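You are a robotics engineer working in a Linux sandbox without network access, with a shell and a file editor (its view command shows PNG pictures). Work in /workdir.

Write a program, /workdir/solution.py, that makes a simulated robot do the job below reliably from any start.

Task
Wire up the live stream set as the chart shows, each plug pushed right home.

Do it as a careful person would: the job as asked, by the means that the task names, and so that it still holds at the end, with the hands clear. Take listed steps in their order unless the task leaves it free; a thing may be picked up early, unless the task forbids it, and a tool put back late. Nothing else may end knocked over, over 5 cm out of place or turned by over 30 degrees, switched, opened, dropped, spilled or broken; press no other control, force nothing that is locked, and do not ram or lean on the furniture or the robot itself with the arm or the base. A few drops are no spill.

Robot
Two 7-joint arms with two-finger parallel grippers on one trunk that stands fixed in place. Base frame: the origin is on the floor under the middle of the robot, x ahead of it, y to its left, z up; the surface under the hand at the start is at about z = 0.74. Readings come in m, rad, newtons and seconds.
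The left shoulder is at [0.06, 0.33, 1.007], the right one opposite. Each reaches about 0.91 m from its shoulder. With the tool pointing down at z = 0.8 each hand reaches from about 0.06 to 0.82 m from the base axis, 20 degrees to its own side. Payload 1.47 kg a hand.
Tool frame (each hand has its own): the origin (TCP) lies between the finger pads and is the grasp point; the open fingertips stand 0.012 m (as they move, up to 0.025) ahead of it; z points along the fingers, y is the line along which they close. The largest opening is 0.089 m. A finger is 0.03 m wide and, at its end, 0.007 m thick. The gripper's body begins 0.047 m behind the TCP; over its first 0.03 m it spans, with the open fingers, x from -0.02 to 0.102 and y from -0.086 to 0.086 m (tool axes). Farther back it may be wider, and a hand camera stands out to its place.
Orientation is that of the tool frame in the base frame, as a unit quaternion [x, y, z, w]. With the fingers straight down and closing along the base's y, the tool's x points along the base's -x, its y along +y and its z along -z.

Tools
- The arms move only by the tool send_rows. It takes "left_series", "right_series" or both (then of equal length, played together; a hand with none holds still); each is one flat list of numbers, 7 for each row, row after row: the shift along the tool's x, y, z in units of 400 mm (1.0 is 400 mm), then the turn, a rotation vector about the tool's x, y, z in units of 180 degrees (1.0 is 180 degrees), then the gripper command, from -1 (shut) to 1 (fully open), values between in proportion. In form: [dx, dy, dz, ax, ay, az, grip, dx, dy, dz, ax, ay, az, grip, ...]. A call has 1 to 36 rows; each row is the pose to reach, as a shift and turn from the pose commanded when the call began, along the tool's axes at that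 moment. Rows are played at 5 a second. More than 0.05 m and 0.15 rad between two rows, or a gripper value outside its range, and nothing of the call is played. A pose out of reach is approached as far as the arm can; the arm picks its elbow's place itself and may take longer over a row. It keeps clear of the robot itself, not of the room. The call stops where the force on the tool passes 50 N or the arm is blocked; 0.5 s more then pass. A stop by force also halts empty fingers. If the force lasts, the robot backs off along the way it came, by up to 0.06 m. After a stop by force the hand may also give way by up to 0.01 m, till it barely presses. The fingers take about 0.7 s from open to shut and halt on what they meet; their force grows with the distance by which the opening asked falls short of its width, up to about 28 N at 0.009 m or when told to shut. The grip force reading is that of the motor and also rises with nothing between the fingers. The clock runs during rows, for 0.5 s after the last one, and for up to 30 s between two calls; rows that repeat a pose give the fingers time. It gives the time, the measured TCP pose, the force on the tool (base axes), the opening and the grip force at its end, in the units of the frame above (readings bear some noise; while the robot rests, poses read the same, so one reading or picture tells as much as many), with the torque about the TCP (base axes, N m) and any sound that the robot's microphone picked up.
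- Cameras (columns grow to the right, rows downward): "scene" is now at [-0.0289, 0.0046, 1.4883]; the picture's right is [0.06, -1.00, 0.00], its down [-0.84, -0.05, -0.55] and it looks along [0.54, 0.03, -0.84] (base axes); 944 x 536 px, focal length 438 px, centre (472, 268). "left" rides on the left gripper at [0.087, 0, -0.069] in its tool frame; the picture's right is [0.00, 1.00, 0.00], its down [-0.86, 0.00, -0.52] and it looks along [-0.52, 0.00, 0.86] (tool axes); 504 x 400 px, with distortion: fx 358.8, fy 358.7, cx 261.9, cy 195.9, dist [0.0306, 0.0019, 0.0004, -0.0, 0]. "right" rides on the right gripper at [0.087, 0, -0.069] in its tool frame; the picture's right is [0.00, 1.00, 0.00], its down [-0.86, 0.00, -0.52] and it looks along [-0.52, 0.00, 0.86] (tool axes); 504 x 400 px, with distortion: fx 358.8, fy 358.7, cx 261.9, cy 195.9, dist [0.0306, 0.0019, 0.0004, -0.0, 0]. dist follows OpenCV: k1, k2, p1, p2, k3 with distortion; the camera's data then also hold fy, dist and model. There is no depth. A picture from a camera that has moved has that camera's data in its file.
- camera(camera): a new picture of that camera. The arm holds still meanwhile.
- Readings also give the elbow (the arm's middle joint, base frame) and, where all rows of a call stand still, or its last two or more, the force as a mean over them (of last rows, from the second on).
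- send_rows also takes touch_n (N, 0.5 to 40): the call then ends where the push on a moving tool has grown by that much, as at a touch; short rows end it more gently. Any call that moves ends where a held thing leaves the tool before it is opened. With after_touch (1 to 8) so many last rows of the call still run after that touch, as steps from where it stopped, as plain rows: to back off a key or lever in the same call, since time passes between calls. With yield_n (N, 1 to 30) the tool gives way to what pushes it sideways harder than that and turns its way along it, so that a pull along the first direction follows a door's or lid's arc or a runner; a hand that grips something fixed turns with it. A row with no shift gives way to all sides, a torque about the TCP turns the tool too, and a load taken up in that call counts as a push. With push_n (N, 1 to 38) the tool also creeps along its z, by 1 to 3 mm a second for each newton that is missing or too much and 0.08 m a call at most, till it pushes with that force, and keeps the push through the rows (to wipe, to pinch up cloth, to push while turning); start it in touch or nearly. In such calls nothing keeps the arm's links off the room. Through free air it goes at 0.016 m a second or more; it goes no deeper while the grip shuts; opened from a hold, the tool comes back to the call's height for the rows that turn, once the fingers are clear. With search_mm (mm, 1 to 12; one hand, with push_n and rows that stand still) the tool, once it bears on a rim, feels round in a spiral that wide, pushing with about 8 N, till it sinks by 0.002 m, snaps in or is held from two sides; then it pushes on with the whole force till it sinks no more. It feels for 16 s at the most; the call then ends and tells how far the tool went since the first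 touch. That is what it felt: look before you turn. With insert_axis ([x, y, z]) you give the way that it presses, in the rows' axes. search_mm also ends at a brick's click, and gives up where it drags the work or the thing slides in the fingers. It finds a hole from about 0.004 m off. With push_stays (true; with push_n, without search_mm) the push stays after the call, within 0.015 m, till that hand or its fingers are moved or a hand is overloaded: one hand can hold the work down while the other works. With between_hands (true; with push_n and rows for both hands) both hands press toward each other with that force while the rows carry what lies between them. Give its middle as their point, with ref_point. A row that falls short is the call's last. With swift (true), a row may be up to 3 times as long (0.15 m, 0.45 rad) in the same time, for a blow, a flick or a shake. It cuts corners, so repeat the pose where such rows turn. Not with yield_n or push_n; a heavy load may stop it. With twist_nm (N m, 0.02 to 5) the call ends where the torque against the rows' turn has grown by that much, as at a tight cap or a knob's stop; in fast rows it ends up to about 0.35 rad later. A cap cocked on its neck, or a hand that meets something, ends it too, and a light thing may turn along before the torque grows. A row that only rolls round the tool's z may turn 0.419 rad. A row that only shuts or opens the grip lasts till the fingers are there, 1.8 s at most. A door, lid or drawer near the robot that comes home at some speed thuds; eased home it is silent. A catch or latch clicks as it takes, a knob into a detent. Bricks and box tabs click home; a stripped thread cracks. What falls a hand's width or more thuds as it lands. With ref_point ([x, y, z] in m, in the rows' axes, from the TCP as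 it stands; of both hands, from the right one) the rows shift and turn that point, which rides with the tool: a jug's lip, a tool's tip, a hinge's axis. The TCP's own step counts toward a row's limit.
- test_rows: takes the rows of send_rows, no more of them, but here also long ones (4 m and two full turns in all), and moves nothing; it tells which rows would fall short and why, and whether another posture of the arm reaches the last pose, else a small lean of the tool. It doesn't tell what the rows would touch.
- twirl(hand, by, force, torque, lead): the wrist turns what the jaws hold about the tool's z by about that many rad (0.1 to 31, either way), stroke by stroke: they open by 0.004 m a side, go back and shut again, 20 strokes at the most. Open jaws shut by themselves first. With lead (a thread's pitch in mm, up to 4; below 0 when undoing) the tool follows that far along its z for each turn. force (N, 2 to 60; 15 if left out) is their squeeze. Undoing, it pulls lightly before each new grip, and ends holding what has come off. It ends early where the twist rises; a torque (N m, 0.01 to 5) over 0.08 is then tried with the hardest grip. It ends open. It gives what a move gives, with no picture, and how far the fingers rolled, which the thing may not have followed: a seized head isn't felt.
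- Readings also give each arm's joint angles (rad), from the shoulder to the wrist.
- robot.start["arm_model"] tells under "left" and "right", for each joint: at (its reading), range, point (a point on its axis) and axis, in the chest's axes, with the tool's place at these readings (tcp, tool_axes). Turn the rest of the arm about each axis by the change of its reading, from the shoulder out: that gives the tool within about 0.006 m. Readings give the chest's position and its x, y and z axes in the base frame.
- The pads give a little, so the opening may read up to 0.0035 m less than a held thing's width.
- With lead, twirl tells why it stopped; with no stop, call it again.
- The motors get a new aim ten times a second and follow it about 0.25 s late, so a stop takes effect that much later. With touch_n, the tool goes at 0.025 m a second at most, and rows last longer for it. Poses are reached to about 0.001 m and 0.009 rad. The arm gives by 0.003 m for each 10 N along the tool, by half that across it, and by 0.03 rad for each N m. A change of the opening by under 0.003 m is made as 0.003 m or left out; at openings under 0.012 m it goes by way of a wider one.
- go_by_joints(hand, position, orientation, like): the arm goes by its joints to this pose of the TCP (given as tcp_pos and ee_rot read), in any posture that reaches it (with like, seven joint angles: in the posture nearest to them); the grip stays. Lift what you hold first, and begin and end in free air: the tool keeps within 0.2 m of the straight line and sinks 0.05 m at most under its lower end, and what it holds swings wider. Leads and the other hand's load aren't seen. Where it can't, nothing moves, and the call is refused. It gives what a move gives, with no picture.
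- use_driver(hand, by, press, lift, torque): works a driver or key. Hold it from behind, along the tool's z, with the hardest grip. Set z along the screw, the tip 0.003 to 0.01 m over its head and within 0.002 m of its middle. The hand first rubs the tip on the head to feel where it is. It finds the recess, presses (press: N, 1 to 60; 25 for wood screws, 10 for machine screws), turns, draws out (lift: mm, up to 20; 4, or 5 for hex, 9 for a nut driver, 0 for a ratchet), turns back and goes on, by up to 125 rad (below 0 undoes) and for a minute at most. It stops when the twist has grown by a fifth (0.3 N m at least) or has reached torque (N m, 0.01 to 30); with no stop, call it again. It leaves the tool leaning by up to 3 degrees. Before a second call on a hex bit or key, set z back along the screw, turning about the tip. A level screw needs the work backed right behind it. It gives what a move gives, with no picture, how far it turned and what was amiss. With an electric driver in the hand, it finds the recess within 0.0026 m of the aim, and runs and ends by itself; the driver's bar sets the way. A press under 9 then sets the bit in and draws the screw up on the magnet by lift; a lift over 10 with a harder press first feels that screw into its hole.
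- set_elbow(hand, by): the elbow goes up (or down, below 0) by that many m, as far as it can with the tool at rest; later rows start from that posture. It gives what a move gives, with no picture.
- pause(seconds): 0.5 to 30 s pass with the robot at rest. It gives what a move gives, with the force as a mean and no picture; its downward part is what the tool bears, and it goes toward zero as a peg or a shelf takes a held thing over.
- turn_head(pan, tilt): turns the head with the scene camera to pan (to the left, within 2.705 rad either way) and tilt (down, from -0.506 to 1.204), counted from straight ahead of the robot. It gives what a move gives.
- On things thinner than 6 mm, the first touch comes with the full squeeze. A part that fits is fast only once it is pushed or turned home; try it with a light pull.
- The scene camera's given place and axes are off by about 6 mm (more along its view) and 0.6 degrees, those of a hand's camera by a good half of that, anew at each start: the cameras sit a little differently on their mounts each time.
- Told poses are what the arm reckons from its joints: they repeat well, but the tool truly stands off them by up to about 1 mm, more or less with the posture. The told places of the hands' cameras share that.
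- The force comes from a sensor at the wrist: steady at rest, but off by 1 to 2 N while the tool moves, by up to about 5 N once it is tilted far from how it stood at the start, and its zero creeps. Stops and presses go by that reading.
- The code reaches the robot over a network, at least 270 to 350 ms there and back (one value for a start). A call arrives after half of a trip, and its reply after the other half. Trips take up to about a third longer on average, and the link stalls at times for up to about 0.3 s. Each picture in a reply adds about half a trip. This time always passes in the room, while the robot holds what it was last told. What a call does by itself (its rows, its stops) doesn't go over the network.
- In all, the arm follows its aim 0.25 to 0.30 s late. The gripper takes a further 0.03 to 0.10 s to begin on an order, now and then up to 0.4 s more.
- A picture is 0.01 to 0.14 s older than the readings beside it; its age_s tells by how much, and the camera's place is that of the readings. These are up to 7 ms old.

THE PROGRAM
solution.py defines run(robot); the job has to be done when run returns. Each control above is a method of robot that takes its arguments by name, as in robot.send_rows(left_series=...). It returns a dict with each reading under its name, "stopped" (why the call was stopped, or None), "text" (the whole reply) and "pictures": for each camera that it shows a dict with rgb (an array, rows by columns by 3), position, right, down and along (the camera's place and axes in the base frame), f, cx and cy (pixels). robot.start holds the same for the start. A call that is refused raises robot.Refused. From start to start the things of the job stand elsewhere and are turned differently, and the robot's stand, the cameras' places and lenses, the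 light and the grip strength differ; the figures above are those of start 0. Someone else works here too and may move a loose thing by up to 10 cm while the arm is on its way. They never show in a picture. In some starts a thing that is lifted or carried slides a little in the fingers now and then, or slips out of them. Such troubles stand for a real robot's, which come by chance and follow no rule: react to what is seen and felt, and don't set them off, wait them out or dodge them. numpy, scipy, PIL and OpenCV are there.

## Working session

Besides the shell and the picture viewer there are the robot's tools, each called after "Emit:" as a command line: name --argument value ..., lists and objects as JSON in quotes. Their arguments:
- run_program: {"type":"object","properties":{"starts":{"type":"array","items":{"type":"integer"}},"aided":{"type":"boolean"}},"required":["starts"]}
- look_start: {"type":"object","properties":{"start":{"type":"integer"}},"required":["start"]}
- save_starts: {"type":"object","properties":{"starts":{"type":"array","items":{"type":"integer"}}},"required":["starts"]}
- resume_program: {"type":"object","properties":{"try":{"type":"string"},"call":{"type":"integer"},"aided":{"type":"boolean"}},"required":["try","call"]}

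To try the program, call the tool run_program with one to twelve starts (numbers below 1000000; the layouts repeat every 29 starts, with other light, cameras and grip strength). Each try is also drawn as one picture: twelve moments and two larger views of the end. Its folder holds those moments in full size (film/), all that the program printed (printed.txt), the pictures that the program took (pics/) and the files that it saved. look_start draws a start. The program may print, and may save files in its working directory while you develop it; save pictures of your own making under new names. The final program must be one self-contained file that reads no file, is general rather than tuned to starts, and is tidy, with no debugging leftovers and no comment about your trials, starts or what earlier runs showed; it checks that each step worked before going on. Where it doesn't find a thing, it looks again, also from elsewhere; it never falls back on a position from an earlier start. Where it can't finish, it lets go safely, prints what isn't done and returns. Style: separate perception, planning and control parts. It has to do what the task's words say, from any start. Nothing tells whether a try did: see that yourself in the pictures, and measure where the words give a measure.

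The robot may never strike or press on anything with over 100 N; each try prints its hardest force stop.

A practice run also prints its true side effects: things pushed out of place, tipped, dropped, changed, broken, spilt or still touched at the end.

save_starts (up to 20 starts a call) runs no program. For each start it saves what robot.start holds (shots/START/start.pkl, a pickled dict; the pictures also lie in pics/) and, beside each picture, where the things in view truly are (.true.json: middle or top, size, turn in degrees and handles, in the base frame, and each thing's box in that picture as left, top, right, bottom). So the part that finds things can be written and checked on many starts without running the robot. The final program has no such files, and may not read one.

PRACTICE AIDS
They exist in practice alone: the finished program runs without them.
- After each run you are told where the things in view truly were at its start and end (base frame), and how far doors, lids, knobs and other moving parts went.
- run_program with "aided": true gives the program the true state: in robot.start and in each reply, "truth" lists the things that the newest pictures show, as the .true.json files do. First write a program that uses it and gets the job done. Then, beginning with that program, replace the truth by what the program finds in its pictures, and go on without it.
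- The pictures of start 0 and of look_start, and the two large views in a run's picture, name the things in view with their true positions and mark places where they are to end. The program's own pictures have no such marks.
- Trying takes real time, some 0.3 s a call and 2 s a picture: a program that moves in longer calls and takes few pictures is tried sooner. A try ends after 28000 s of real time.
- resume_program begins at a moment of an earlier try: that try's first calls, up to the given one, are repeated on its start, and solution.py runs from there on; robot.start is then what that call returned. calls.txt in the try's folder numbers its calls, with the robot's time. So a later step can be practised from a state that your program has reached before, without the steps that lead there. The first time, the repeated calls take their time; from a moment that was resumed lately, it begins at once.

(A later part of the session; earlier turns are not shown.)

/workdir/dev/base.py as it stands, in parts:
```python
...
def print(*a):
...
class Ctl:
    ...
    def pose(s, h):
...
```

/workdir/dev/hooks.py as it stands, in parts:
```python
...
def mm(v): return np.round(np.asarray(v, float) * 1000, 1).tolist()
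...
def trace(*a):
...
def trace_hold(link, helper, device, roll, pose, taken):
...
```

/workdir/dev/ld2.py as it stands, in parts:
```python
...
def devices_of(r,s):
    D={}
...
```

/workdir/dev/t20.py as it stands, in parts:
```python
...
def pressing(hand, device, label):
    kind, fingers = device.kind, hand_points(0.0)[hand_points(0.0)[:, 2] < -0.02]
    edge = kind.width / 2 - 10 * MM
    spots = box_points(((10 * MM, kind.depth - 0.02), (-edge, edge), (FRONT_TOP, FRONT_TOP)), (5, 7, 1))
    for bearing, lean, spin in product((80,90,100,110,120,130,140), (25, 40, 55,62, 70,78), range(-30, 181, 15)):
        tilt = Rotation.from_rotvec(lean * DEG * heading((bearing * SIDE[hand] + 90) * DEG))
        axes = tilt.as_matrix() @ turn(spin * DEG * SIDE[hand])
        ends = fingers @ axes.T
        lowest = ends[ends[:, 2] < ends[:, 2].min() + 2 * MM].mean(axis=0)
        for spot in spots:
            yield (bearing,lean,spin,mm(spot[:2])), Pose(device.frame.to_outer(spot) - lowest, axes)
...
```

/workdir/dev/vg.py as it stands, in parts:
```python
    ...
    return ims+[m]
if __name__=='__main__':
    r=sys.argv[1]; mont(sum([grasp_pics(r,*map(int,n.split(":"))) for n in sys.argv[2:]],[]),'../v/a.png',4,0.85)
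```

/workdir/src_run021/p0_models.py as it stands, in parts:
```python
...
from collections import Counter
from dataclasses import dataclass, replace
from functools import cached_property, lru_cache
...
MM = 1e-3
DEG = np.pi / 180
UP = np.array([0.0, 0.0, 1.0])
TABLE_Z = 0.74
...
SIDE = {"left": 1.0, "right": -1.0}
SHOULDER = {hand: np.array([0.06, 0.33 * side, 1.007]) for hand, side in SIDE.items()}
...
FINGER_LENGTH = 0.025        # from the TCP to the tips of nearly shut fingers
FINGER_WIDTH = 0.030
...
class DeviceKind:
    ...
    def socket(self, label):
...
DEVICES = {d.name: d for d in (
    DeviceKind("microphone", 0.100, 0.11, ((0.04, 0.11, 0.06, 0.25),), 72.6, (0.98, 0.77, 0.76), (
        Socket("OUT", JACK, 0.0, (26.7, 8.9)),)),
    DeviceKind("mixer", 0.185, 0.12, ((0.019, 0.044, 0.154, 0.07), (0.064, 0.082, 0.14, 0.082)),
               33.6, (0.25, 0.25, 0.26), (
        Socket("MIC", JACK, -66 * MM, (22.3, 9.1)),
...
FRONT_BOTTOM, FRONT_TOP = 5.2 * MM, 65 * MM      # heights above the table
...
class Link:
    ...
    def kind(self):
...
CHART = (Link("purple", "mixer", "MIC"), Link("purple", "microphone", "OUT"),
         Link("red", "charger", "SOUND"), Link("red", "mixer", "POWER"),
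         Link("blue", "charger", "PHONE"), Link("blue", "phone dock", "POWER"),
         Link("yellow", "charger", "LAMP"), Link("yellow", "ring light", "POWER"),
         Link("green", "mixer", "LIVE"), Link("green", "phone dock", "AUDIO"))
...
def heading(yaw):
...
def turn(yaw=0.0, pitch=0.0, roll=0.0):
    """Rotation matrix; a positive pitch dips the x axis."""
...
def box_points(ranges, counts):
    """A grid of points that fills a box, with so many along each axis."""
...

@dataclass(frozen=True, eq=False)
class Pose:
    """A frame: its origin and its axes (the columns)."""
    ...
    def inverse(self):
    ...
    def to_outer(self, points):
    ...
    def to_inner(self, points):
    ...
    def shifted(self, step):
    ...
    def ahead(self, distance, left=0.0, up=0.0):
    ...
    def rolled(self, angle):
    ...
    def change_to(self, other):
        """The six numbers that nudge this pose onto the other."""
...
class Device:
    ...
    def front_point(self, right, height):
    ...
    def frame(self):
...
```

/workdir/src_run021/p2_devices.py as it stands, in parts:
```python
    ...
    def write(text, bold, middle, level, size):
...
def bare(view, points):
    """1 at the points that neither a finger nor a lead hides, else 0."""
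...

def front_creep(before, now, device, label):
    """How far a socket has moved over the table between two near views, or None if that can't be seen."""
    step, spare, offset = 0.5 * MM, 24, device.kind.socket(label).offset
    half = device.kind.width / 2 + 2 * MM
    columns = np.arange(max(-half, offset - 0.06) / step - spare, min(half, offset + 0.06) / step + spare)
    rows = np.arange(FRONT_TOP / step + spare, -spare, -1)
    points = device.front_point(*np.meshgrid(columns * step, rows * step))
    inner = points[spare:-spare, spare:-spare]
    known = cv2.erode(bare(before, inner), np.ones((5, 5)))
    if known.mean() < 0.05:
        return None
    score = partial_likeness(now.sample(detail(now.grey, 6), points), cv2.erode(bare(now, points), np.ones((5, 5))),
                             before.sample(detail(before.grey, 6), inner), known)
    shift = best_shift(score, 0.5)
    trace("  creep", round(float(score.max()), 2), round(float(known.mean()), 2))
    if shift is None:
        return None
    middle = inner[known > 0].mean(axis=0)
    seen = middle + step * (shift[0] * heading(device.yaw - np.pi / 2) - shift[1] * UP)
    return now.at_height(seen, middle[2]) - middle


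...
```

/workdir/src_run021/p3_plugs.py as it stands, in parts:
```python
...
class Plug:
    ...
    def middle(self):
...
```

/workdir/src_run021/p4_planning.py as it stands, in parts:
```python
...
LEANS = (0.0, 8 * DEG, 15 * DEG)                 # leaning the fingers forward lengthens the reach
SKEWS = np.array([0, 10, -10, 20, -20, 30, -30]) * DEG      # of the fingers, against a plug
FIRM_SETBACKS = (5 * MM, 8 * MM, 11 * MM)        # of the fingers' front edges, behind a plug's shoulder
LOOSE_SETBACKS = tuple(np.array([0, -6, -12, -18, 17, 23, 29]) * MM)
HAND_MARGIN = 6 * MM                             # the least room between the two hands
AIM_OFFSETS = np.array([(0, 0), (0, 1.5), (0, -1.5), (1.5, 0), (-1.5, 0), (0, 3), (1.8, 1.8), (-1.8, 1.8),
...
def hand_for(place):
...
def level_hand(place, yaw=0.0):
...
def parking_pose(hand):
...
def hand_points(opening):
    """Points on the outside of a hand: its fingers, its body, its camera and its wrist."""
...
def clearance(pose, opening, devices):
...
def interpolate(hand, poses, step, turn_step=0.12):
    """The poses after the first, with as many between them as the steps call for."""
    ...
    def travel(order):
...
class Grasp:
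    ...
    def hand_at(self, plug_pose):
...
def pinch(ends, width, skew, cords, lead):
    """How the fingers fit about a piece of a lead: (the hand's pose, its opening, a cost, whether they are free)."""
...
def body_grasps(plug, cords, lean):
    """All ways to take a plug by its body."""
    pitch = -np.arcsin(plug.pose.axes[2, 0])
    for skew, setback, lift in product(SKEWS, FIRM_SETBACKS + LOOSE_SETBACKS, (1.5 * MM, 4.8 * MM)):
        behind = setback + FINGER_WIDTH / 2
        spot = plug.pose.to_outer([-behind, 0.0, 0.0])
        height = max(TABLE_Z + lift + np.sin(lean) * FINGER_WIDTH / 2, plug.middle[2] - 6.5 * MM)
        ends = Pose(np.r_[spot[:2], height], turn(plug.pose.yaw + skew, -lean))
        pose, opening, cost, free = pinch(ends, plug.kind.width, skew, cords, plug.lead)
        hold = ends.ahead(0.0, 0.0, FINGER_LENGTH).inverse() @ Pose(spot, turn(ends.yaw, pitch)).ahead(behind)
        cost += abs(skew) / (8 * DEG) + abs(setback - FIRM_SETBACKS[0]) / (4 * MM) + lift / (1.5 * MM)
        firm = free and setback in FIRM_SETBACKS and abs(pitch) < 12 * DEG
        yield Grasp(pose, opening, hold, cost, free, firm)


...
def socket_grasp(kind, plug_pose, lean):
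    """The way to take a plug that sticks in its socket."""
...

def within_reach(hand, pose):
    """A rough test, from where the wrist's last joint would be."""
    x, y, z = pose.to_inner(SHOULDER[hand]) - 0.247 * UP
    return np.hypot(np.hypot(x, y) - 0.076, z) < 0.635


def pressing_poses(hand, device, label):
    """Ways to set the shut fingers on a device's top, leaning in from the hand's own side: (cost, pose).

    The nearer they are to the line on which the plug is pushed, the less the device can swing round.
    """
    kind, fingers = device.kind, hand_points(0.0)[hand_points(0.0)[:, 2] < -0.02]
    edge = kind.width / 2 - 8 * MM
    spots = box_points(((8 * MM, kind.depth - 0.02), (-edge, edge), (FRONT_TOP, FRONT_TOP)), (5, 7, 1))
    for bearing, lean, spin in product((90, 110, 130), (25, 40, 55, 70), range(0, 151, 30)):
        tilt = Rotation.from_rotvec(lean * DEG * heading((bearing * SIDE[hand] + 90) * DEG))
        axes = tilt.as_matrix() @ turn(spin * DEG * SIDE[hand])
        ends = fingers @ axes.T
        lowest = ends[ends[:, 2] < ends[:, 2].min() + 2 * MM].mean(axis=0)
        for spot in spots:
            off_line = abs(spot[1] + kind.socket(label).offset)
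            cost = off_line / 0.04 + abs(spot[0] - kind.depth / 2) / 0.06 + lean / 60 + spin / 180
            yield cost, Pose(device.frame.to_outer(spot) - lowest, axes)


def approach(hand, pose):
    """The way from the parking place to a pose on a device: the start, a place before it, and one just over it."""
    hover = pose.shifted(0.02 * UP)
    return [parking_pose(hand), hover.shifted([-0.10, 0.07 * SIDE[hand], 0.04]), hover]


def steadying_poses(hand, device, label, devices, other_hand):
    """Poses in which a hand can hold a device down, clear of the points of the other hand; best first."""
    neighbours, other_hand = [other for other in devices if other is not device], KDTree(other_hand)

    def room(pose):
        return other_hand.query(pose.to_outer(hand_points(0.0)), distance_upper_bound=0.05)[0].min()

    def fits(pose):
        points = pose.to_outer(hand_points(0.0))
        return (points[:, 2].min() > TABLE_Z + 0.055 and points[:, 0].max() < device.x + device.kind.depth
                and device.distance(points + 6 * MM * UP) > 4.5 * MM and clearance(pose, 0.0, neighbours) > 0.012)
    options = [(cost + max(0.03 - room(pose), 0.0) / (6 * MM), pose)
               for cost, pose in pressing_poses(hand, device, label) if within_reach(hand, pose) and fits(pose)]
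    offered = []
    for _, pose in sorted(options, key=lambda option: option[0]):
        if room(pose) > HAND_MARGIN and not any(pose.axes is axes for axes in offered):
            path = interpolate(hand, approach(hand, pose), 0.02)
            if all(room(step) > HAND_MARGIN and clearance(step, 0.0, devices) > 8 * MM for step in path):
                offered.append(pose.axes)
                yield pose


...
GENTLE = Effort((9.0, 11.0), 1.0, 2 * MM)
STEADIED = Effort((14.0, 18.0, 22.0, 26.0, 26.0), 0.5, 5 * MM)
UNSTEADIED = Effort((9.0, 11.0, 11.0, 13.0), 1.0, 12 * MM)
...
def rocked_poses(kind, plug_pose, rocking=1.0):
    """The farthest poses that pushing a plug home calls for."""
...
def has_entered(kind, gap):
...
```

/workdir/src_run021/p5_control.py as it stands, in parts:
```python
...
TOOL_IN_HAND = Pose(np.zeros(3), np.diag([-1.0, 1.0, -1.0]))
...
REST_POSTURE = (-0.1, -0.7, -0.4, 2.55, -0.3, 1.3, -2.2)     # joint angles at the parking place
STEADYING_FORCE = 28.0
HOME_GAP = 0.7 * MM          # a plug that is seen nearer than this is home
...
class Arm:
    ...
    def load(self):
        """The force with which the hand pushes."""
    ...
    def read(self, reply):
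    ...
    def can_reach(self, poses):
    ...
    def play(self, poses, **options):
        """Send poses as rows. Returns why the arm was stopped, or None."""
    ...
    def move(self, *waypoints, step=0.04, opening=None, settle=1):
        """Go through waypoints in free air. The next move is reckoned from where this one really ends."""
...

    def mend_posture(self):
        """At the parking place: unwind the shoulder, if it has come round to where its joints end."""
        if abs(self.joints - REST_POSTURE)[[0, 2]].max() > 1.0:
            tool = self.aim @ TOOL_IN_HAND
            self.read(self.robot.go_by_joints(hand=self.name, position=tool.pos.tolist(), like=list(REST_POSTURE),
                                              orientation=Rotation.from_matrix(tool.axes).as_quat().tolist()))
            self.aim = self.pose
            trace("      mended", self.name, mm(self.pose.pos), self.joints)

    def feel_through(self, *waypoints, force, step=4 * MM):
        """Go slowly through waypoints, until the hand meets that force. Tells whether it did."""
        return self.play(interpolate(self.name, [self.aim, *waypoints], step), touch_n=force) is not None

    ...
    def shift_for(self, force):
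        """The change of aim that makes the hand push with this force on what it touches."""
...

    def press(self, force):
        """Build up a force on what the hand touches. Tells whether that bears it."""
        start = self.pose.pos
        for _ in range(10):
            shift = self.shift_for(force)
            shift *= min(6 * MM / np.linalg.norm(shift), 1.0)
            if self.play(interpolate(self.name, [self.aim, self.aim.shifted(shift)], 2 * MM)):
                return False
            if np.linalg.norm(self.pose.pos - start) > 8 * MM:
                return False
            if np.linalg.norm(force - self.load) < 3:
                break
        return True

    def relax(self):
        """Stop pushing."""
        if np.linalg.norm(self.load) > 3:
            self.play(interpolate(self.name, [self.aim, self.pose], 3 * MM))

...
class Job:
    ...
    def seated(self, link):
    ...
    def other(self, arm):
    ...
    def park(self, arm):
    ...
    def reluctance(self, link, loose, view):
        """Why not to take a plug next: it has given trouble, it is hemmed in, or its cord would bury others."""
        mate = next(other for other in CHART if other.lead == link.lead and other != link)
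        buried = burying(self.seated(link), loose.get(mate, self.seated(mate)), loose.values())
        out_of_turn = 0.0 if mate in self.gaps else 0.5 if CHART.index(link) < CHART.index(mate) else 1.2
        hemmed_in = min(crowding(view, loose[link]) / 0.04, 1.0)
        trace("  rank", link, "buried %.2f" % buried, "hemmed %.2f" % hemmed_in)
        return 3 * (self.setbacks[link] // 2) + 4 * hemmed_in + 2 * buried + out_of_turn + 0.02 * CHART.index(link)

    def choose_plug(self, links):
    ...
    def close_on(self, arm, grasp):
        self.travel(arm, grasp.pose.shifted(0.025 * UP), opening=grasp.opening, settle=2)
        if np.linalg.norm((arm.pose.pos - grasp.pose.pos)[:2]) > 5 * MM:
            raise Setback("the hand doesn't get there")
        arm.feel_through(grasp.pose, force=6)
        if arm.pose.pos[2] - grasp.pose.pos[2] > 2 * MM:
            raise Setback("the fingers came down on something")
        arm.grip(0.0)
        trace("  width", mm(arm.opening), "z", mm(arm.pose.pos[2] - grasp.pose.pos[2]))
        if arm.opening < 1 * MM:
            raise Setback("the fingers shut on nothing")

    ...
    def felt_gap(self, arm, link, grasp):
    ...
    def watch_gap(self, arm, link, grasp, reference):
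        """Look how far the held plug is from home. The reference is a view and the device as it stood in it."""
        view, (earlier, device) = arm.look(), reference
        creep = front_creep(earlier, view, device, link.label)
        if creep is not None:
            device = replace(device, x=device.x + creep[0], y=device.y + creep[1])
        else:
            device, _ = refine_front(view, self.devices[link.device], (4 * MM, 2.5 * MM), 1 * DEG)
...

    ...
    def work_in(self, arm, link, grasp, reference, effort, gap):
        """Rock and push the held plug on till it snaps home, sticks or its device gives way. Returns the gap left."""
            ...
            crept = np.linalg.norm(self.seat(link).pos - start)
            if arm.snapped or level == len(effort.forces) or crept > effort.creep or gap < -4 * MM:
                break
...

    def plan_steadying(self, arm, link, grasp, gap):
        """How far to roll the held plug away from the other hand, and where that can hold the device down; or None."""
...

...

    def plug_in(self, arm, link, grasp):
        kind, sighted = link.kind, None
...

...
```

```bash
cd /workdir/dev && cat > fk.py <<'E'
from lib import *
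AM=pickle.load(open('/workdir/shots/0/start.pkl','rb'))['arm_model']
def fk(hand,q):
    m=AM[hand]; R=np.eye(3); t=np.zeros(3); pts=[]
    for a,p,q0,qi in zip(m['axis'],m['point'],m['at'],q):
        r=Rotation.from_rotvec(np.array(a)*(qi-q0)).as_matrix(); p=np.array(p)
        pts.append(R@p+t+[0,0,1.007])
        t=t+R@(p-r@p); R=R@r
    return Pose(R@np.array(m['tcp'])+t+[0,0,1.007],R@np.array(m['tool_axes']).T)@TOOL_IN_HAND,pts
def ik(hand,pose,like):
    like=np.array(like,float); lo,hi=np.array(AM[hand]['range']).T
    r=least_squares(lambda q:np.r_[pose.change_to(fk(hand,q)[0])*[1,1,1,.3,.3,.3]*1000,q-like],np.clip(like,lo+.01,hi-.01),bounds=(lo,hi))
    return r.x,np.linalg.norm(r.fun[:6])
if __name__=='__main__':
    print(fk('left',[0.6,-1.1,-0.8,2.5,-0.7,1.6,-1.9])[0].pos)
    for st,yaw in (((0.46,0.44,0.98),25),((0.44,0.50,0.96),40),((0.42,0.55,0.96),45)):
      for like in ((-0.9,0.35,0.9,2.1,-0.3,1.3,-2.6),(-1.3,0.5,1.2,2.1,-0.4,1.3,-2.6)):
        q,e=ik('left',level_hand(st,yaw*DEG),like); print(st,q.round(2),round(e,2))
        for p in ([0.6,-1.1,-0.8,2.5,-0.7,1.6,-1.9],[0.8,-1.3,-0.9,2.5,-0.9,1.8,-1.7],[-0.05,-0.71,-0.46,2.55,-0.31,1.27,-2.33],[-1.0,-0.7,0.3,2.6,0.2,1.2,-2.8]):
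            P=np.array([fk('left',np.array(p)+(q-p)*s)[0].pos for s in np.linspace(0,1,7)])
            print('    ',[tuple((x*1000).round().astype(int).tolist()) for x in P])
E
python3 fk.py
```

```text
[0.2951 0.4855 0.9865]
(0.46, 0.44, 0.98) [-0.73 -0.21  0.43  2.21  0.1   1.13 -3.05] 0.02
     [(295, 485, 987), (301, 489, 1032), (318, 480, 1059), (347, 468, 1065), (384, 456, 1049), (423, 448, 1017), (460, 440, 980)]
     [(288, 503, 964), (281, 509, 1028), (291, 495, 1070), (322, 474, 1084), (366, 456, 1068), (414, 446, 1028), (460, 440, 980)]
     [(299, 498, 979), (320, 499, 995), (344, 495, 1004), (371, 486, 1005), (401, 474, 1000), (430, 459, 991), (460, 440, 980)]
     [(291, 505, 974), (317, 501, 979), (345, 495, 982), (374, 486, 983), (402, 473, 983), (431, 458, 982), (460, 440, 980)]
(0.46, 0.44, 0.98) [-0.73 -0.21  0.43  2.21  0.1   1.13 -3.05] 0.03
     [(295, 485, 987), (301, 489, 1032), (318, 480, 1059), (347, 468, 1065), (384, 456, 1049), (423, 448, 1017), (460, 440, 980)]
     [(288, 503, 964), (281, 509, 1028), (291, 495, 1070), (322, 474, 1084), (366, 456, 1068), (414, 446, 1028), (460, 440, 980)]
     [(299, 498, 979), (320, 499, 995), (344, 495, 1004), (371, 486, 1005), (401, 474, 1000), (430, 459, 991), (460, 440, 980)]
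     [(291, 505, 974), (317, 501, 979), (345, 495, 982), (374, 486, 983), (402, 473, 983), (431, 458, 982), (460, 440, 980)]
(0.44, 0.5, 0.96) [-1.   -0.2   0.55  2.24  0.12  1.07 -2.96] 0.01
     [(295, 485, 987), (297, 494, 1034), (312, 492, 1060), (339, 488, 1061), (373, 488, 1039), (408, 493, 1001), (440, 500, 960)]
     [(288, 503, 964), (276, 514, 1030), (283, 504, 1072), (313, 491, 1082), (356, 486, 1058), (400, 490, 1012), (440, 500, 960)]
     [(299, 498, 979), (316, 506, 994), (336, 509, 1000), (360, 510, 998), (386, 509, 988), (413, 505, 975), (440, 500, 960)]
     [(291, 505, 974), (312, 509, 975), (336, 511, 974), (360, 512, 972), (386, 510, 969), (413, 506, 965), (440, 500, 960)]
(0.44, 0.5, 0.96) [-1.23 -0.24  0.76  2.24  0.18  1.08 -3.01] 0.01
     [(295, 485, 987), (293, 495, 1041), (306, 491, 1071), (335, 485, 1070), (371, 486, 1044), (407, 493, 1002), (440, 500, 960)]
     [(288, 503, 964), (270, 515, 1039), (275, 503, 1086), (307, 487, 1094), (353, 482, 1065), (399, 489, 1012), (440, 500, 960)]
     [(299, 498, 979), (315, 506, 998), (335, 510, 1006), (359, 510, 1003), (385, 509, 992), (412, 506, 976), (440, 500, 960)]
     [(291, 505, 974), (312, 510, 974), (335, 513, 973), (359, 514, 970), (385, 511, 966), (412, 507, 962), (440, 500, 960)]
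(0.42, 0.55, 0.96) [-1.08 -0.17  0.51  2.22  0.09  1.07 -2.98] 0.01
     [(295, 485, 987), (294, 500, 1033), (307, 504, 1059), (331, 508, 1060), (362, 517, 1038), (392, 532, 1001), (420, 550, 960)]
     [(288, 503, 964), (273, 519, 1030), (278, 515, 1071), (305, 509, 1081), (345, 513, 1058), (385, 529, 1012), (420, 550, 960)]
     [(299, 498, 979), (313, 512, 993), (330, 522, 1000), (350, 531, 997), (373, 538, 988), (396, 544, 975), (420, 550, 960)]
     [(291, 505, 974), (309, 515, 976), (329, 523, 975), (351, 532, 973), (373, 539, 970), (396, 545, 965), (420, 550, 960)]
(0.42, 0.55, 0.96) [-1.33 -0.2   0.74  2.22  0.16  1.08 -3.03] 0.01
     [(295, 485, 987), (291, 501, 1041), (301, 503, 1070), (327, 505, 1070), (360, 515, 1043), (391, 532, 1001), (420, 550, 960)]
     [(288, 503, 964), (268, 521, 1039), (270, 514, 1086), (300, 505, 1094), (343, 510, 1065), (384, 528, 1012), (420, 550, 960)]
     [(299, 498, 979), (311, 513, 998), (328, 523, 1005), (349, 531, 1002), (371, 539, 991), (395, 545, 975), (420, 550, 960)]
     [(291, 505, 974), (308, 516, 974), (328, 526, 973), (349, 534, 970), (372, 540, 966), (395, 546, 963), (420, 550, 960)]
```

```bash
cd /workdir && python3 - <<'E'
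import re
def sub(f,a,b):
    s=open(f).read(); assert s.count(a)==1,(f,a,s.count(a)); open(f,'w').write(s.replace(a,b))
p2,p4,p5='src/p2_devices.py','src/p4_planning.py','src/p5_control.py'
# creep window
sub(p2,'''def front_creep(before, now, device, label):
    """How far a socket has moved over the table between two near views, or None if that can't be seen."""
    step, spare, offset = 0.5 * MM, 24, device.kind.socket(label).offset
    half = device.kind.width / 2 + 2 * MM
    columns = np.arange(max(-half, offset - 0.06) / step - spare, min(half, offset + 0.06) / step + spare)
    rows = np.arange(FRONT_TOP / step + spare, -spare, -1)
    points = device.front_point(*np.meshgrid(columns * step, rows * step))
    inner = points[spare:-spare, spare:-spare]
    known = cv2.erode(bare(before, inner), np.ones((5, 5)))
    if known.mean() < 0.05:
        return None
''','''def front_creep(before, now, device, label, leftward):
    """How far a socket has moved over the table between two near views, or None if that can't be seen.

    Lettering repeats itself, so it is only looked for about as far leftward as the plug in it has gone.
    """
    step, across, down, offset = 0.5 * MM, 9, 24, device.kind.socket(label).offset
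    half, left = device.kind.width / 2 + 2 * MM, heading(device.yaw + np.pi / 2)
    columns = np.arange(max(-half, offset - 0.06) / step - across, min(half, offset + 0.06) / step + across)
    rows = np.arange(FRONT_TOP / step + down, -down, -1)
    points = device.front_point(*np.meshgrid(columns * step, rows * step))
    inner, points = points[down:-down, across:-across], points + leftward * left
    known = cv2.erode(bare(before, inner), np.ones((5, 5)))
    if known.mean() < 0.05:
        return None
''')
sub(p2,'''    seen = middle + step * (shift[0] * heading(device.yaw - np.pi / 2) - shift[1] * UP)
''','''    seen = middle + (leftward - step * shift[0]) * left - step * shift[1] * UP
''')
sub(p5,'''        creep = front_creep(earlier, view, device, link.label)
''','''        leftward = device.seat(link.label).to_inner((arm.pose @ grasp.hold).pos)[1]
        creep = front_creep(earlier, view, device, link.label, leftward)
''')
sub(p5,'gap < -4 * MM','gap < -2.5 * MM')
# fences
sub(p4,'''@dataclass(frozen=True, eq=False)
class Grasp:''','''def fences_in(first, second, errands):
    """Whether the cord between two plugs would hang taut before a plug that has yet to go past its ends.

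    The errands are pairs of a loose plug and the seat that it belongs in.
    """
    right, left = sorted((first.pose.pos[1], second.pose.pos[1]))
    return left - right > TAUT_SPAN and any(
        plug.lead != first.lead and right - 0.03 < plug.middle[1] < left + 0.03 and not right < seat.pos[1] < left
        for plug, seat in errands)


@dataclass(frozen=True, eq=False)
class Grasp:''')
sub(p4,'''HAND_MARGIN = 6 * MM ''','''TAUT_SPAN = 0.22                                 # between sockets farther apart, a cord has little slack
HAND_MARGIN = 6 * MM ''')
sub(p5,'''        trace("  rank", link, "buried %.2f" % buried, "hemmed %.2f" % hemmed_in)
        return 3 * (self.setbacks[link] // 2) + 4 * hemmed_in + 2 * buried + out_of_turn + 0.02 * CHART.index(link)
''','''        errands = [(plug, self.seat(other)) for other, plug in loose.items()]
        fence = fences_in(self.seated(link), self.seated(mate), errands) * (5.0 if mate in self.gaps else 1.0)
        trace("  rank", link, "buried %.2f" % buried, "hemmed %.2f" % hemmed_in, "fence", fence)
        trouble = 3 * (self.setbacks[link] // 2)
        return trouble + 4 * hemmed_in + 2 * buried + fence + out_of_turn + 0.02 * CHART.index(link)
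''')
sub(p5,'''it is hemmed in, or its cord would bury others."""''','''it is hemmed in, or its cord would hinder others."""''')
# pitched plugs
sub(p4,'''    """All ways to take a plug by its body."""
    pitch = -np.arcsin(plug.pose.axes[2, 0])
    for skew, setback, lift in product(SKEWS, FIRM_SETBACKS + LOOSE_SETBACKS, (1.5 * MM, 4.8 * MM)):
        behind = setback + FINGER_WIDTH / 2
        spot = plug.pose.to_outer([-behind, 0.0, 0.0])
        height = max(TABLE_Z + lift + np.sin(lean) * FINGER_WIDTH / 2, plug.middle[2] - 6.5 * MM)
        ends = Pose(np.r_[spot[:2], height], turn(plug.pose.yaw + skew, -lean))
        pose, opening, cost, free = pinch(ends, plug.kind.width, skew, cords, plug.lead)
        hold = ends.ahead(0.0, 0.0, FINGER_LENGTH).inverse() @ Pose(spot, turn(ends.yaw, pitch)).ahead(behind)
        cost += abs(skew) / (8 * DEG) + abs(setback - FIRM_SETBACKS[0]) / (4 * MM) + lift / (1.5 * MM)
        firm = free and setback in FIRM_SETBACKS and abs(pitch) < 12 * DEG
        yield Grasp(pose, opening, hold, cost, free, firm)
''','''    """All ways to take a plug by its body. The hand tilts with a plug that doesn't lie level."""
    pitch = -np.arcsin(plug.pose.axes[2, 0])
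    tilt = np.clip(pitch, *TILTS)
    for skew, setback, lift in product(SKEWS, FIRM_SETBACKS + LOOSE_SETBACKS, (1.5 * MM, 4.8 * MM)):
        behind = setback + FINGER_WIDTH / 2
        spot = Pose(plug.pose.to_outer([-behind, 0.0, 0.0]), turn(plug.pose.yaw + skew, tilt - lean))
        lowest = TABLE_Z + lift + abs(np.sin(tilt - lean)) * FINGER_WIDTH / 2
        depth = min((spot.pos[2] - lowest) / np.cos(tilt - lean), 6.5 * MM)      # of the fingers' ends, past its axis
        if depth > (0.5 * MM if plug.kind.is_round else -1.5 * MM):
            ends = spot.ahead(0.0, 0.0, -depth)
            pose, opening, cost, free = pinch(ends, plug.kind.width, skew, cords, plug.lead)
            hold = ends.ahead(0.0, 0.0, FINGER_LENGTH).inverse() @ Pose(spot.pos, turn(ends.yaw, pitch)).ahead(behind)
            cost += abs(skew) / (8 * DEG) + abs(setback - FIRM_SETBACKS[0]) / (4 * MM) + lift / (1.5 * MM)
            firm = free and setback in FIRM_SETBACKS and abs(pitch - tilt) < 10 * DEG
            yield Grasp(pose, opening, hold, cost, free, firm)
''')
sub(p4,'''SKEWS = np''','''TILTS = (-5 * DEG, 30 * DEG)                     # how far a hand may follow a plug that points up or down
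SKEWS = np''')
sub(p5,"self.travel(arm, grasp.pose.shifted(0.025 * UP), opening=grasp.opening, settle=2)\n        if np.linalg.norm((arm.pose.pos - grasp.pose.pos)[:2]) > 5 * MM:",
"self.travel(arm, grasp.pose.ahead(0.0, 0.0, 0.025), opening=grasp.opening, settle=2)\n        if np.linalg.norm(grasp.pose.to_inner(arm.pose.pos)[:2]) > 5 * MM:")
# holding
sub(p4,'''def within_reach(hand, pose):
    """A rough test, from where the wrist's last joint would be."""
    x, y, z = pose.to_inner(SHOULDER[hand]) - 0.247 * UP
    return np.hypot(np.hypot(x, y) - 0.076, z) < 0.635
''','''def spare_reach(hand, pose):
    """About how much farther than to this pose an arm can stretch, from where its wrist would be."""
    x, y, z = pose.to_inner(SHOULDER[hand]) - 0.247 * UP
    return 0.635 - np.hypot(np.hypot(x, y) - 0.076, z)
''')
sub(p4,'''    edge = kind.width / 2 - 8 * MM
    spots = box_points(((8 * MM, kind.depth - 0.02), (-edge, edge), (FRONT_TOP, FRONT_TOP)), (5, 7, 1))
    for bearing, lean, spin in product((90, 110, 130), (25, 40, 55, 70), range(0, 151, 30)):''','''    edge = kind.width / 2 - 10 * MM
    spots = box_points(((10 * MM, kind.depth - 0.02), (-edge, edge), (FRONT_TOP, FRONT_TOP)), (5, 7, 1))
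    for bearing, lean, spin in product((90, 100, 110, 120, 130), (25, 40, 55, 62, 70), range(0, 151, 15)):''')
sub(p4,'''            cost = off_line / 0.04 + abs(spot[0] - kind.depth / 2) / 0.06 + lean / 60 + spin / 180
            yield cost, Pose(device.frame.to_outer(spot) - lowest, axes)
''','''            pose = Pose(device.frame.to_outer(spot) - lowest, axes)
            spare = spare_reach(hand, pose)
            if spare > 0:
                yield (off_line / 0.04 + abs(spot[0] - kind.depth / 2) / 0.06 + lean / 60 + spin / 180
                       + max(0.035 - spare, 0.0) / (8 * MM)), pose
''')
sub(p4,'''def approach(hand, pose):
    """The way from the parking place to a pose on a device: the start, a place before it, and one just over it."""
    hover = pose.shifted(0.02 * UP)
    return [parking_pose(hand), hover.shifted([-0.10, 0.07 * SIDE[hand], 0.04]), hover]
''','''def waiting_pose(hand, device, devices):
    """Where a hand waits that is to hold a device: before the row, well to its own side of the other hand."""
    aside = max(device.y * SIDE[hand] + 0.32, 0.0)
    return level_hand([min(other.x for other in devices) - 0.10, aside * SIDE[hand], 0.90], 45 * DEG * SIDE[hand])


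def approach(hand, start, pose):
    """The way to a pose on a device: the start, a place before it, and one just over it."""
    hover = pose.shifted(0.02 * UP)
    return [start, hover.shifted([-0.10, 0.07 * SIDE[hand], 0.04]), hover]
''')
sub(p4,'''def steadying_poses(hand, device, label, devices, other_hand):''','''def steadying_poses(hand, start, device, label, devices, other_hand):''')
sub(p4,'''in pressing_poses(hand, device, label) if within_reach(hand, pose) and fits(pose)]''','''in pressing_poses(hand, device, label) if fits(pose)]''')
sub(p4,'''        if room(pose) > HAND_MARGIN and not any(pose.axes is axes for axes in offered):
            path = interpolate(hand, approach(hand, pose), 0.02)
            if all(room(step) > HAND_MARGIN and clearance(step, 0.0, devices) > 8 * MM for step in path):
                offered.append(pose.axes)
''','''        if room(pose) > HAND_MARGIN and all(np.linalg.norm(pose.change_to(other)[3:]) > 12 * DEG for other in offered):
            path = interpolate(hand, approach(hand, start, pose), 0.02)
            if all(room(step) > HAND_MARGIN and clearance(step, 0.0, devices) > 8 * MM for step in path):
                offered.append(pose)
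''')
s=open(p5).read()
a=s.index('    def mend_posture'); b=s.index('    def feel_through')
s=s[:a]+'''    def swing_to(self, pose, posture):
        """Go to a pose by the joints, to get there in about this posture. Where that is refused, stay."""
        tool = pose @ TOOL_IN_HAND
        with suppress(self.robot.Refused):
            self.read(self.robot.go_by_joints(hand=self.name, position=tool.pos.tolist(), like=list(posture),
                                              orientation=Rotation.from_matrix(tool.axes).as_quat().tolist()))
        self.aim = self.pose
        trace("      swung", self.name, mm(self.pose.pos), mm(self.pose.pos - pose.pos), self.joints)

    def mend_posture(self):
        """At the parking place: unwind the shoulder, if it has come round toward where its joints end."""
        if abs(self.joints - REST_POSTURE)[[0, 2]].max() > 0.6:
            self.swing_to(self.aim, REST_POSTURE)

'''+s[b:]
a=s.index('    def plan_steadying'); b=s.index('    def plug_in')
s=s[:a]+'''    def steadying_plans(self, arm, link, grasp, gap):
        """How far to roll the held plug away from the other hand, and where that can hold the device down."""
        helper, device = self.other(arm), self.devices[link.device]
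        for roll in np.array((0.45, 0.25, 0.0) if link.kind.is_round else (0.0,)) * SIDE[helper.name]:
            home = self.seat(link).rolled(roll)
            pushed = (home.ahead(-gap), *rocked_poses(link.kind, home, STEADIED.rocking))
            poses = [grasp.hand_at(pose) for pose in pushed]
            if arm.can_reach(poses):
                taken = np.vstack([pose.to_outer(hand_points(link.kind.width)) for pose in poses])
                options = steadying_poses(helper.name, helper.aim, device, link.label, self.obstacles, taken)
                for pose in islice(options, 20):
                    path = interpolate(helper.name, approach(helper.name, helper.aim, pose), 0.08, 0.25)
                    if helper.can_reach([*path, pose.shifted(-0.015 * UP)]):
                        trace_hold(link, helper, device, roll, pose, taken)
                        yield roll, pose

    def roll_plug(self, arm, grasp, angle):
        if angle:
            plug = arm.aim @ grasp.hold
            arm.play([grasp.hand_at(plug.rolled(part)) for part in np.linspace(0.0, angle, 6)])

    def steady(self, helper, way, pose):
        """Set a hand's shut fingers on a device and press it onto the table. Tells whether that worked."""
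        _, ready, hover = way
        helper.move(ready, opening=0.0, settle=2)
        if helper.feel_through(hover, force=8, step=0.02) or np.linalg.norm(helper.pose.pos - hover.pos) > 4 * MM:
            return False
        helper.free_force = helper.force
        touched = helper.feel_through(pose.shifted(-8 * MM * UP), force=4)
        trace("  steady touch", touched, mm(helper.pose.pos - pose.pos))
        return abs(helper.pose.pos[2] - pose.pos[2]) < 6 * MM and helper.press_down(STEADYING_FORCE)

    def leave_device(self, helper, way):
        start, ready, _ = way
        helper.relax()
        helper.move(helper.aim.shifted(0.02 * UP), step=0.01, settle=0)
        helper.move(ready, start, settle=0)

    def work_steadied(self, arm, link, grasp, reference, gap):
        """Push the held plug on while the other hand holds its device. Returns the gap left, or None if it can't."""
        helper = self.other(arm)
        helper.swing_to(waiting_pose(helper.name, self.devices[link.device], self.obstacles), REACHING_POSTURE)
        for roll, pose in islice(self.steadying_plans(arm, link, grasp, gap), 3):
            way = approach(helper.name, helper.aim, pose)
            self.roll_plug(arm, grasp, roll)
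            try:
                if self.steady(helper, way, pose):
                    return self.work_in(arm, link, grasp, reference, STEADIED, gap)
            finally:
                arm.relax()
                self.leave_device(helper, way)
                self.roll_plug(arm, grasp, -roll)
        return None

    def work_home(self, arm, link, grasp, earlier):
        """Push the held plug home, if need be while the other hand holds its device. Returns the gap that is left."""
        reference = earlier, self.devices[link.device]
        gap = self.work_in(arm, link, grasp, reference, GENTLE, self.felt_gap(arm, link, grasp))
        if link in self.felt_home or not has_entered(link.kind, gap):
            return gap
        arm.relax()
        left = self.work_steadied(arm, link, grasp, reference, gap)
        self.park(self.other(arm))
        return self.work_in(arm, link, grasp, reference, UNSTEADIED, gap) if left is None else left

'''+s[b:]
a=s.index('    def press(self, force)'); b=s.index('    def relax')
s=s[:a]+'''    def press_down(self, force):
        """Build up a downward force on what the hand touches. Tells whether that bears it."""
        start = self.pose.pos
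        for _ in range(10):
            shift = self.shift_for(-1.15 * force * UP)
            shift *= min(6 * MM / np.linalg.norm(shift), 1.0)
            if self.play(interpolate(self.name, [self.aim, self.aim.shifted(shift)], 2 * MM)):
                return False
            if np.linalg.norm(self.pose.pos - start) > 8 * MM:
                return False
            if -self.load[2] > force:
                break
        return True

'''+s[b:]
s=s.replace('STEADYING_FORCE = 28.0','REACHING_POSTURE = (0.0, 0.4, 0.4, 2.0, -0.15, 1.0, -2.0)    # and with the elbow up and forward\nSTEADYING_FORCE = 24.0')
open(p5,'w').write(s)
sub('src/p0_models.py','from dataclasses','from contextlib import suppress\nfrom dataclasses')
E
cd dev && cat > t21.py <<'E'
from ld2 import *
from itertools import islice
DD={s:devices_of(17,s) for s in (0,3,7)}
DD.update({s:devices_of(21,s) for s in (30,33,34,37,13,16)})
def first_hand(link,D):
    outward = 0.0 if link.kind.is_round else -2 * DEVICES[link.device].socket(link.label).offset
    return hand_for(D[link.device].seat(link.label).ahead(0.0, outward).pos)
for i in map(int,sys.argv[1:]):
    link=CHART[i]; print(link)
    for s,D in DD.items():
        d=D[link.device]; seat=d.seat(link.label); ph=first_hand(link,D); hh='left' if ph=='right' else 'right'
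        g=socket_grasp(link.kind,seat,0); t=time.time()
        home=seat.rolled(0.45*SIDE[hh]*link.kind.is_round)
        taken=np.vstack([g.hand_at(p).to_outer(hand_points(link.kind.width)) for p in (home.ahead(-0.003),*rocked_poses(link.kind,home,0.5))])
        st=waiting_pose(hh,d,list(D.values()))
        P=list(islice(steadying_poses(hh,st,d,link.label,list(D.values()),taken),6)); out=[]
        for p in P[:2]:
            hp=p.to_outer(hand_points(0.0)); f=hp[hand_points(0.0)[:,2]<0]
            out.append((np.round(mm(d.frame.to_inner(f[f[:,2].argmin()])[:2])).astype(int).tolist(),'lean',round(np.degrees(np.arccos(p.axes[2,2]))),'camz',round(float(-p.axes[2,0]),1),'room',round(1000*KDTree(taken).query(hp)[0].min()),'spare',round(1000*spare_reach(hh,p))))
        print('  ',s,hh,len(P),'%.1fs'%(time.time()-t),'wait',mm(st.pos[:2]),round(1000*KDTree(taken).query(st.to_outer(hand_points(0.089)))[0].min()),*[' '.join(map(str,o))+' |' for o in out],flush=True)
E
python3 t21.py 8 3 2 1 > /tmp/a.txt & python3 t21.py 9 5 4 6 > /tmp/b.txt; wait; cat /tmp/a.txt /tmp/b.txt
```

```text
green lead to mixer LIVE
   0 right 6 1.4s wait [484.1, -189.3] 184 [55, -82] lean 62 camz 0.8 room 23 spare 134 | [48, -80] lean 70 camz 0.9 room 23 spare 141 |
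   3 right 6 1.7s wait [486.2, -192.1] 179 [55, -82] lean 62 camz 0.8 room 34 spare 116 | [55, -82] lean 55 camz 0.8 room 31 spare 112 |
   7 right 6 1.4s wait [579.4, -78.4] 178 [55, -82] lean 70 camz 0.9 room 30 spare 45 | [55, -82] lean 70 camz 0.8 room 28 spare 48 |
   30 right 2 1.3s wait [573.9, -141.1] 187 [74, -80] lean 70 camz 0.9 room 9 spare 19 | [78, -82] lean 70 camz 0.9 room 10 spare 18 |
   33 right 6 1.7s wait [471.8, -227.0] 189 [100, -82] lean 40 camz -0.2 room 30 spare 82 | [55, -82] lean 62 camz 0.8 room 28 spare 160 |
   34 right 2 1.1s wait [589.1, -140.9] 180 [78, -82] lean 70 camz 0.9 room 9 spare 20 | [74, -80] lean 70 camz 0.9 room 8 spare 21 |
   37 right 6 1.6s wait [540.3, -193.1] 179 [55, -82] lean 70 camz 0.9 room 27 spare 100 | [55, -82] lean 70 camz 0.8 room 25 spare 104 |
   13 right 6 0.8s wait [570.0, -127.3] 186 [48, -80] lean 70 camz 0.9 room 22 spare 29 | [55, -82] lean 70 camz 0.9 room 15 spare 46 |
   16 right 0 0.5s wait [574.1, -27.7] 179
red lead to mixer POWER
   0 right 6 1.4s wait [484.1, -189.3] 180 [48, -80] lean 70 camz 0.9 room 31 spare 141 | [78, -82] lean 70 camz 0.9 room 32 spare 140 |
   3 right 6 1.7s wait [486.2, -192.1] 177 [55, -82] lean 55 camz -0.2 room 29 spare 177 | [55, -82] lean 62 camz 0.8 room 30 spare 116 |
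   7 right 6 0.9s wait [579.4, -78.4] 177 [55, -82] lean 70 camz 0.9 room 34 spare 45 | [48, -81] lean 70 camz 0.9 room 31 spare 47 |
   30 right 6 0.8s wait [573.9, -141.1] 179 [55, -82] lean 70 camz 0.9 room 20 spare 39 | [51, -80] lean 70 camz 0.9 room 17 spare 40 |
   33 right 6 1.5s wait [471.8, -227.0] 187 [95, -83] lean 25 camz -0.1 room 31 spare 52 | [100, -82] lean 40 camz -0.2 room 47 spare 82 |
   34 right 6 0.8s wait [589.1, -140.9] 173 [48, -79] lean 70 camz 0.9 room 27 spare 23 | [55, -82] lean 70 camz 0.9 room 19 spare 41 |
   37 right 6 1.3s wait [540.3, -193.1] 175 [55, -82] lean 70 camz 0.9 room 31 spare 100 | [48, -80] lean 70 camz 0.9 room 31 spare 102 |
   13 right 6 0.7s wait [570.0, -127.3] 181 [55, -82] lean 70 camz 0.9 room 27 spare 46 | [48, -80] lean 70 camz 0.9 room 31 spare 29 |
   16 right 5 0.5s wait [574.1, -27.7] 174 [55, -82] lean 70 camz 0.9 room 24 spare 7 | [51, -80] lean 70 camz 0.9 room 20 spare 8 |
red lead to charger SOUND
   0 right 6 3.2s wait [484.1, -385.6] 247 [32, -42] lean 40 camz -0.3 room 31 spare 216 | [17, -40] lean 40 camz -0.1 room 32 spare 206 |
   3 right 6 3.3s wait [486.2, -391.6] 249 [55, -42] lean 40 camz -0.3 room 29 spare 164 | [55, -42] lean 55 camz -0.3 room 41 spare 191 |
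   7 right 6 2.9s wait [579.4, -285.5] 244 [55, -21] lean 55 camz -0.2 room 30 spare 72 | [55, -42] lean 40 camz -0.3 room 29 spare 67 |
   30 right 6 3.2s wait [573.9, -341.5] 245 [55, -42] lean 40 camz -0.3 room 30 spare 118 | [32, -42] lean 40 camz -0.2 room 35 spare 101 |
   33 right 6 3.1s wait [471.8, -435.2] 244 [10, -62] lean 40 camz -0.3 room 42 spare 241 | [24, -71] lean 40 camz -0.0 room 46 spare 232 |
   34 right 6 2.7s wait [589.1, -333.1] 253 [27, -42] lean 40 camz -0.2 room 34 spare 94 | [48, -45] lean 40 camz -0.0 room 32 spare 101 |
   37 right 1 3.2s wait [540.3, -386.4] 254 [10, -42] lean 55 camz 0.3 room 18 spare 175 |
   13 right 6 3.5s wait [570.0, -330.8] 245 [50, -41] lean 25 camz -0.1 room 30 spare 68 | [55, -42] lean 40 camz -0.2 room 39 spare 82 |
   16 right 6 2.7s wait [574.1, -235.1] 242 [50, -40] lean 40 camz -0.2 room 34 spare 52 | [55, -42] lean 40 camz -0.3 room 29 spare 48 |
purple lead to microphone OUT
   0 right 5 0.7s wait [484.1, -7.5] 232 [7, -36] lean 70 camz 0.9 room 14 spare 29 | [6, -37] lean 62 camz 0.9 room 13 spare 29 |
   3 right 6 0.8s wait [486.2, -9.5] 250 [-6, -39] lean 40 camz -0.1 room 16 spare 30 | [25, -44] lean 40 camz -0.0 room 13 spare 38 |
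   7 right 0 0.1s wait [579.4, -0.0] 327
   30 right 0 0.1s wait [573.9, -0.0] 283
   33 right 5 1.8s wait [471.8, -54.5] 216 [10, -40] lean 62 camz 0.8 room 15 spare 57 | [5, -35] lean 62 camz 0.9 room 13 spare 59 |
   34 right 0 0.1s wait [589.1, -0.0] 274
   37 right 6 0.6s wait [540.3, -9.1] 245 [10, -40] lean 55 camz -0.3 room 22 spare 18 | [10, -40] lean 62 camz 0.8 room 15 spare 23 |
   13 right 0 0.1s wait [570.0, -0.0] 278
   16 right 0 0.1s wait [574.1, -0.0] 380
green lead to phone dock AUDIO
   0 left 2 2.7s wait [484.1, 93.8] 213 [32, 45] lean 70 camz 0.9 room 21 spare 74 | [26, 42] lean 70 camz 0.9 room 17 spare 120 |
   3 left 6 1.3s wait [486.2, 82.1] 237 [40, 46] lean 70 camz 0.9 room 23 spare 38 | [28, 45] lean 70 camz 0.9 room 20 spare 39 |
   7 left 2 2.2s wait [579.4, 189.1] 218 [26, 42] lean 70 camz 0.9 room 16 spare 58 | [28, 44] lean 70 camz 0.9 room 19 spare 30 |
   30 left 3 2.3s wait [573.9, 141.5] 216 [40, 47] lean 70 camz 0.9 room 22 spare 46 | [28, 44] lean 70 camz 0.9 room 19 spare 47 |
   33 left 6 1.8s wait [471.8, 37.3] 215 [32, 45] lean 55 camz -0.2 room 17 spare 90 | [28, 45] lean 70 camz 0.9 room 19 spare 60 |
   34 left 3 2.4s wait [589.1, 130.0] 216 [40, 46] lean 70 camz 0.9 room 22 spare 32 | [32, 45] lean 70 camz 0.9 room 19 spare 56 |
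   37 left 6 1.3s wait [540.3, 84.1] 218 [32, 45] lean 62 camz -0.2 room 21 spare 71 | [40, 46] lean 70 camz 0.9 room 23 spare 48 |
   13 left 2 2.0s wait [570.0, 146.1] 220 [26, 42] lean 70 camz 0.9 room 18 spare 54 | [28, 44] lean 70 camz 0.9 room 19 spare 28 |
   16 left 6 1.2s wait [574.1, 240.7] 229 [40, 46] lean 70 camz 0.9 room 23 spare 37 | [28, 45] lean 62 camz 0.9 room 19 spare 37 |
blue lead to phone dock POWER
   0 left 6 1.8s wait [484.1, 93.8] 215 [48, 47] lean 40 camz 0.0 room 15 spare 47 | [40, 47] lean 70 camz 0.9 room 20 spare 100 |
   3 left 6 1.0s wait [486.2, 82.1] 238 [40, 46] lean 70 camz 0.9 room 20 spare 38 | [32, 45] lean 62 camz 0.8 room 18 spare 53 |
   7 left 6 1.3s wait [579.4, 189.1] 218 [32, 45] lean 70 camz 0.9 room 19 spare 56 | [36, 48] lean 62 camz 0.9 room 19 spare 70 |
   30 left 6 1.4s wait [573.9, 141.5] 219 [40, 47] lean 70 camz 0.9 room 21 spare 46 | [32, 45] lean 62 camz 0.8 room 20 spare 65 |
   33 left 6 1.5s wait [471.8, 37.3] 217 [32, 45] lean 55 camz -0.2 room 29 spare 90 | [32, 45] lean 62 camz -0.4 room 26 spare 99 |
   34 left 6 1.1s wait [589.1, 130.0] 219 [32, 45] lean 62 camz 0.8 room 19 spare 50 | [10, 45] lean 55 camz -0.2 room 18 spare 73 |
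   37 left 6 1.2s wait [540.3, 84.1] 222 [32, 45] lean 62 camz -0.2 room 32 spare 71 | [28, 42] lean 62 camz -0.2 room 27 spare 79 |
   13 left 6 1.1s wait [570.0, 146.1] 222 [32, 45] lean 62 camz 0.8 room 20 spare 46 | [36, 48] lean 62 camz 0.9 room 19 spare 63 |
   16 left 6 1.2s wait [574.1, 240.7] 232 [40, 46] lean 62 camz 0.9 room 19 spare 35 | [17, 42] lean 40 camz -0.1 room 14 spare 38 |
blue lead to charger PHONE
   0 left 6 4.6s wait [484.1, 254.4] 191 [55, 62] lean 62 camz 0.9 room 33 spare 101 | [50, 62] lean 40 camz -0.1 room 24 spare 107 |
   3 left 6 4.2s wait [486.2, 248.4] 203 [72, 62] lean 40 camz -0.1 room 36 spare 51 | [55, 62] lean 62 camz 0.8 room 30 spare 130 |
   7 right 6 3.4s wait [579.4, -285.5] 199 [32, -62] lean 55 camz -0.3 room 15 spare 124 | [36, -65] lean 62 camz 0.9 room 17 spare 119 |
   30 left 6 4.4s wait [573.9, 298.5] 192 [50, 62] lean 40 camz -0.1 room 25 spare 41 | [62, 65] lean 55 camz 0.8 room 32 spare 62 |
   33 left 6 4.4s wait [471.8, 204.8] 201 [78, 62] lean 40 camz -0.2 room 36 spare 84 | [60, 63] lean 55 camz 0.8 room 36 spare 82 |
   34 left 6 5.5s wait [589.1, 306.9] 193 [49, 58] lean 70 camz 0.9 room 24 spare 53 | [59, 66] lean 62 camz 0.9 room 18 spare 48 |
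   37 left 6 3.1s wait [540.3, 253.6] 211 [70, 60] lean 55 camz 0.8 room 29 spare 34 | [96, 61] lean 62 camz 0.9 room 30 spare 43 |
   13 left 6 4.5s wait [570.0, 309.2] 192 [50, 62] lean 40 camz -0.1 room 25 spare 46 | [62, 65] lean 55 camz 0.8 room 31 spare 67 |
   16 right 6 3.1s wait [574.1, -235.1] 197 [55, -62] lean 70 camz 0.9 room 30 spare 103 | [32, -62] lean 55 camz -0.2 room 25 spare 103 |
yellow lead to charger LAMP
   0 left 6 3.3s wait [484.1, 254.4] 277 [71, -18] lean 55 camz 0.0 room 37 spare 88 | [71, 2] lean 25 camz 0.0 room 30 spare 53 |
   3 left 6 3.3s wait [486.2, 248.4] 288 [50, -21] lean 40 camz -0.1 room 30 spare 45 | [71, -20] lean 55 camz 0.0 room 39 spare 45 |
   7 left 6 3.0s wait [579.4, 354.5] 284 [55, -21] lean 55 camz -0.3 room 32 spare 55 | [65, -18] lean 55 camz 0.1 room 33 spare 41 |
   30 left 6 3.3s wait [573.9, 298.5] 278 [50, -22] lean 55 camz -0.1 room 36 spare 46 | [55, 0] lean 40 camz -0.2 room 36 spare 50 |
   33 left 6 3.3s wait [471.8, 204.8] 287 [71, -21] lean 40 camz 0.0 room 31 spare 36 | [71, -21] lean 55 camz 0.0 room 39 spare 53 |
   34 left 6 2.8s wait [589.1, 306.9] 274 [55, 0] lean 55 camz -0.3 room 33 spare 36 | [24, -6] lean 55 camz -0.1 room 34 spare 66 |
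   37 left 6 2.4s wait [540.3, 253.6] 294 [55, 0] lean 55 camz -0.4 room 39 spare 50 | [45, -3] lean 55 camz -0.1 room 46 spare 35 |
   13 left 6 3.4s wait [570.0, 309.2] 278 [50, -22] lean 55 camz -0.1 room 35 spare 53 | [50, -1] lean 40 camz -0.1 room 41 spare 39 |
   16 right 6 3.2s wait [574.1, -235.1] 198 [32, -62] lean 55 camz -0.2 room 16 spare 103 | [55, -62] lean 40 camz -0.3 room 11 spare 55 |
```

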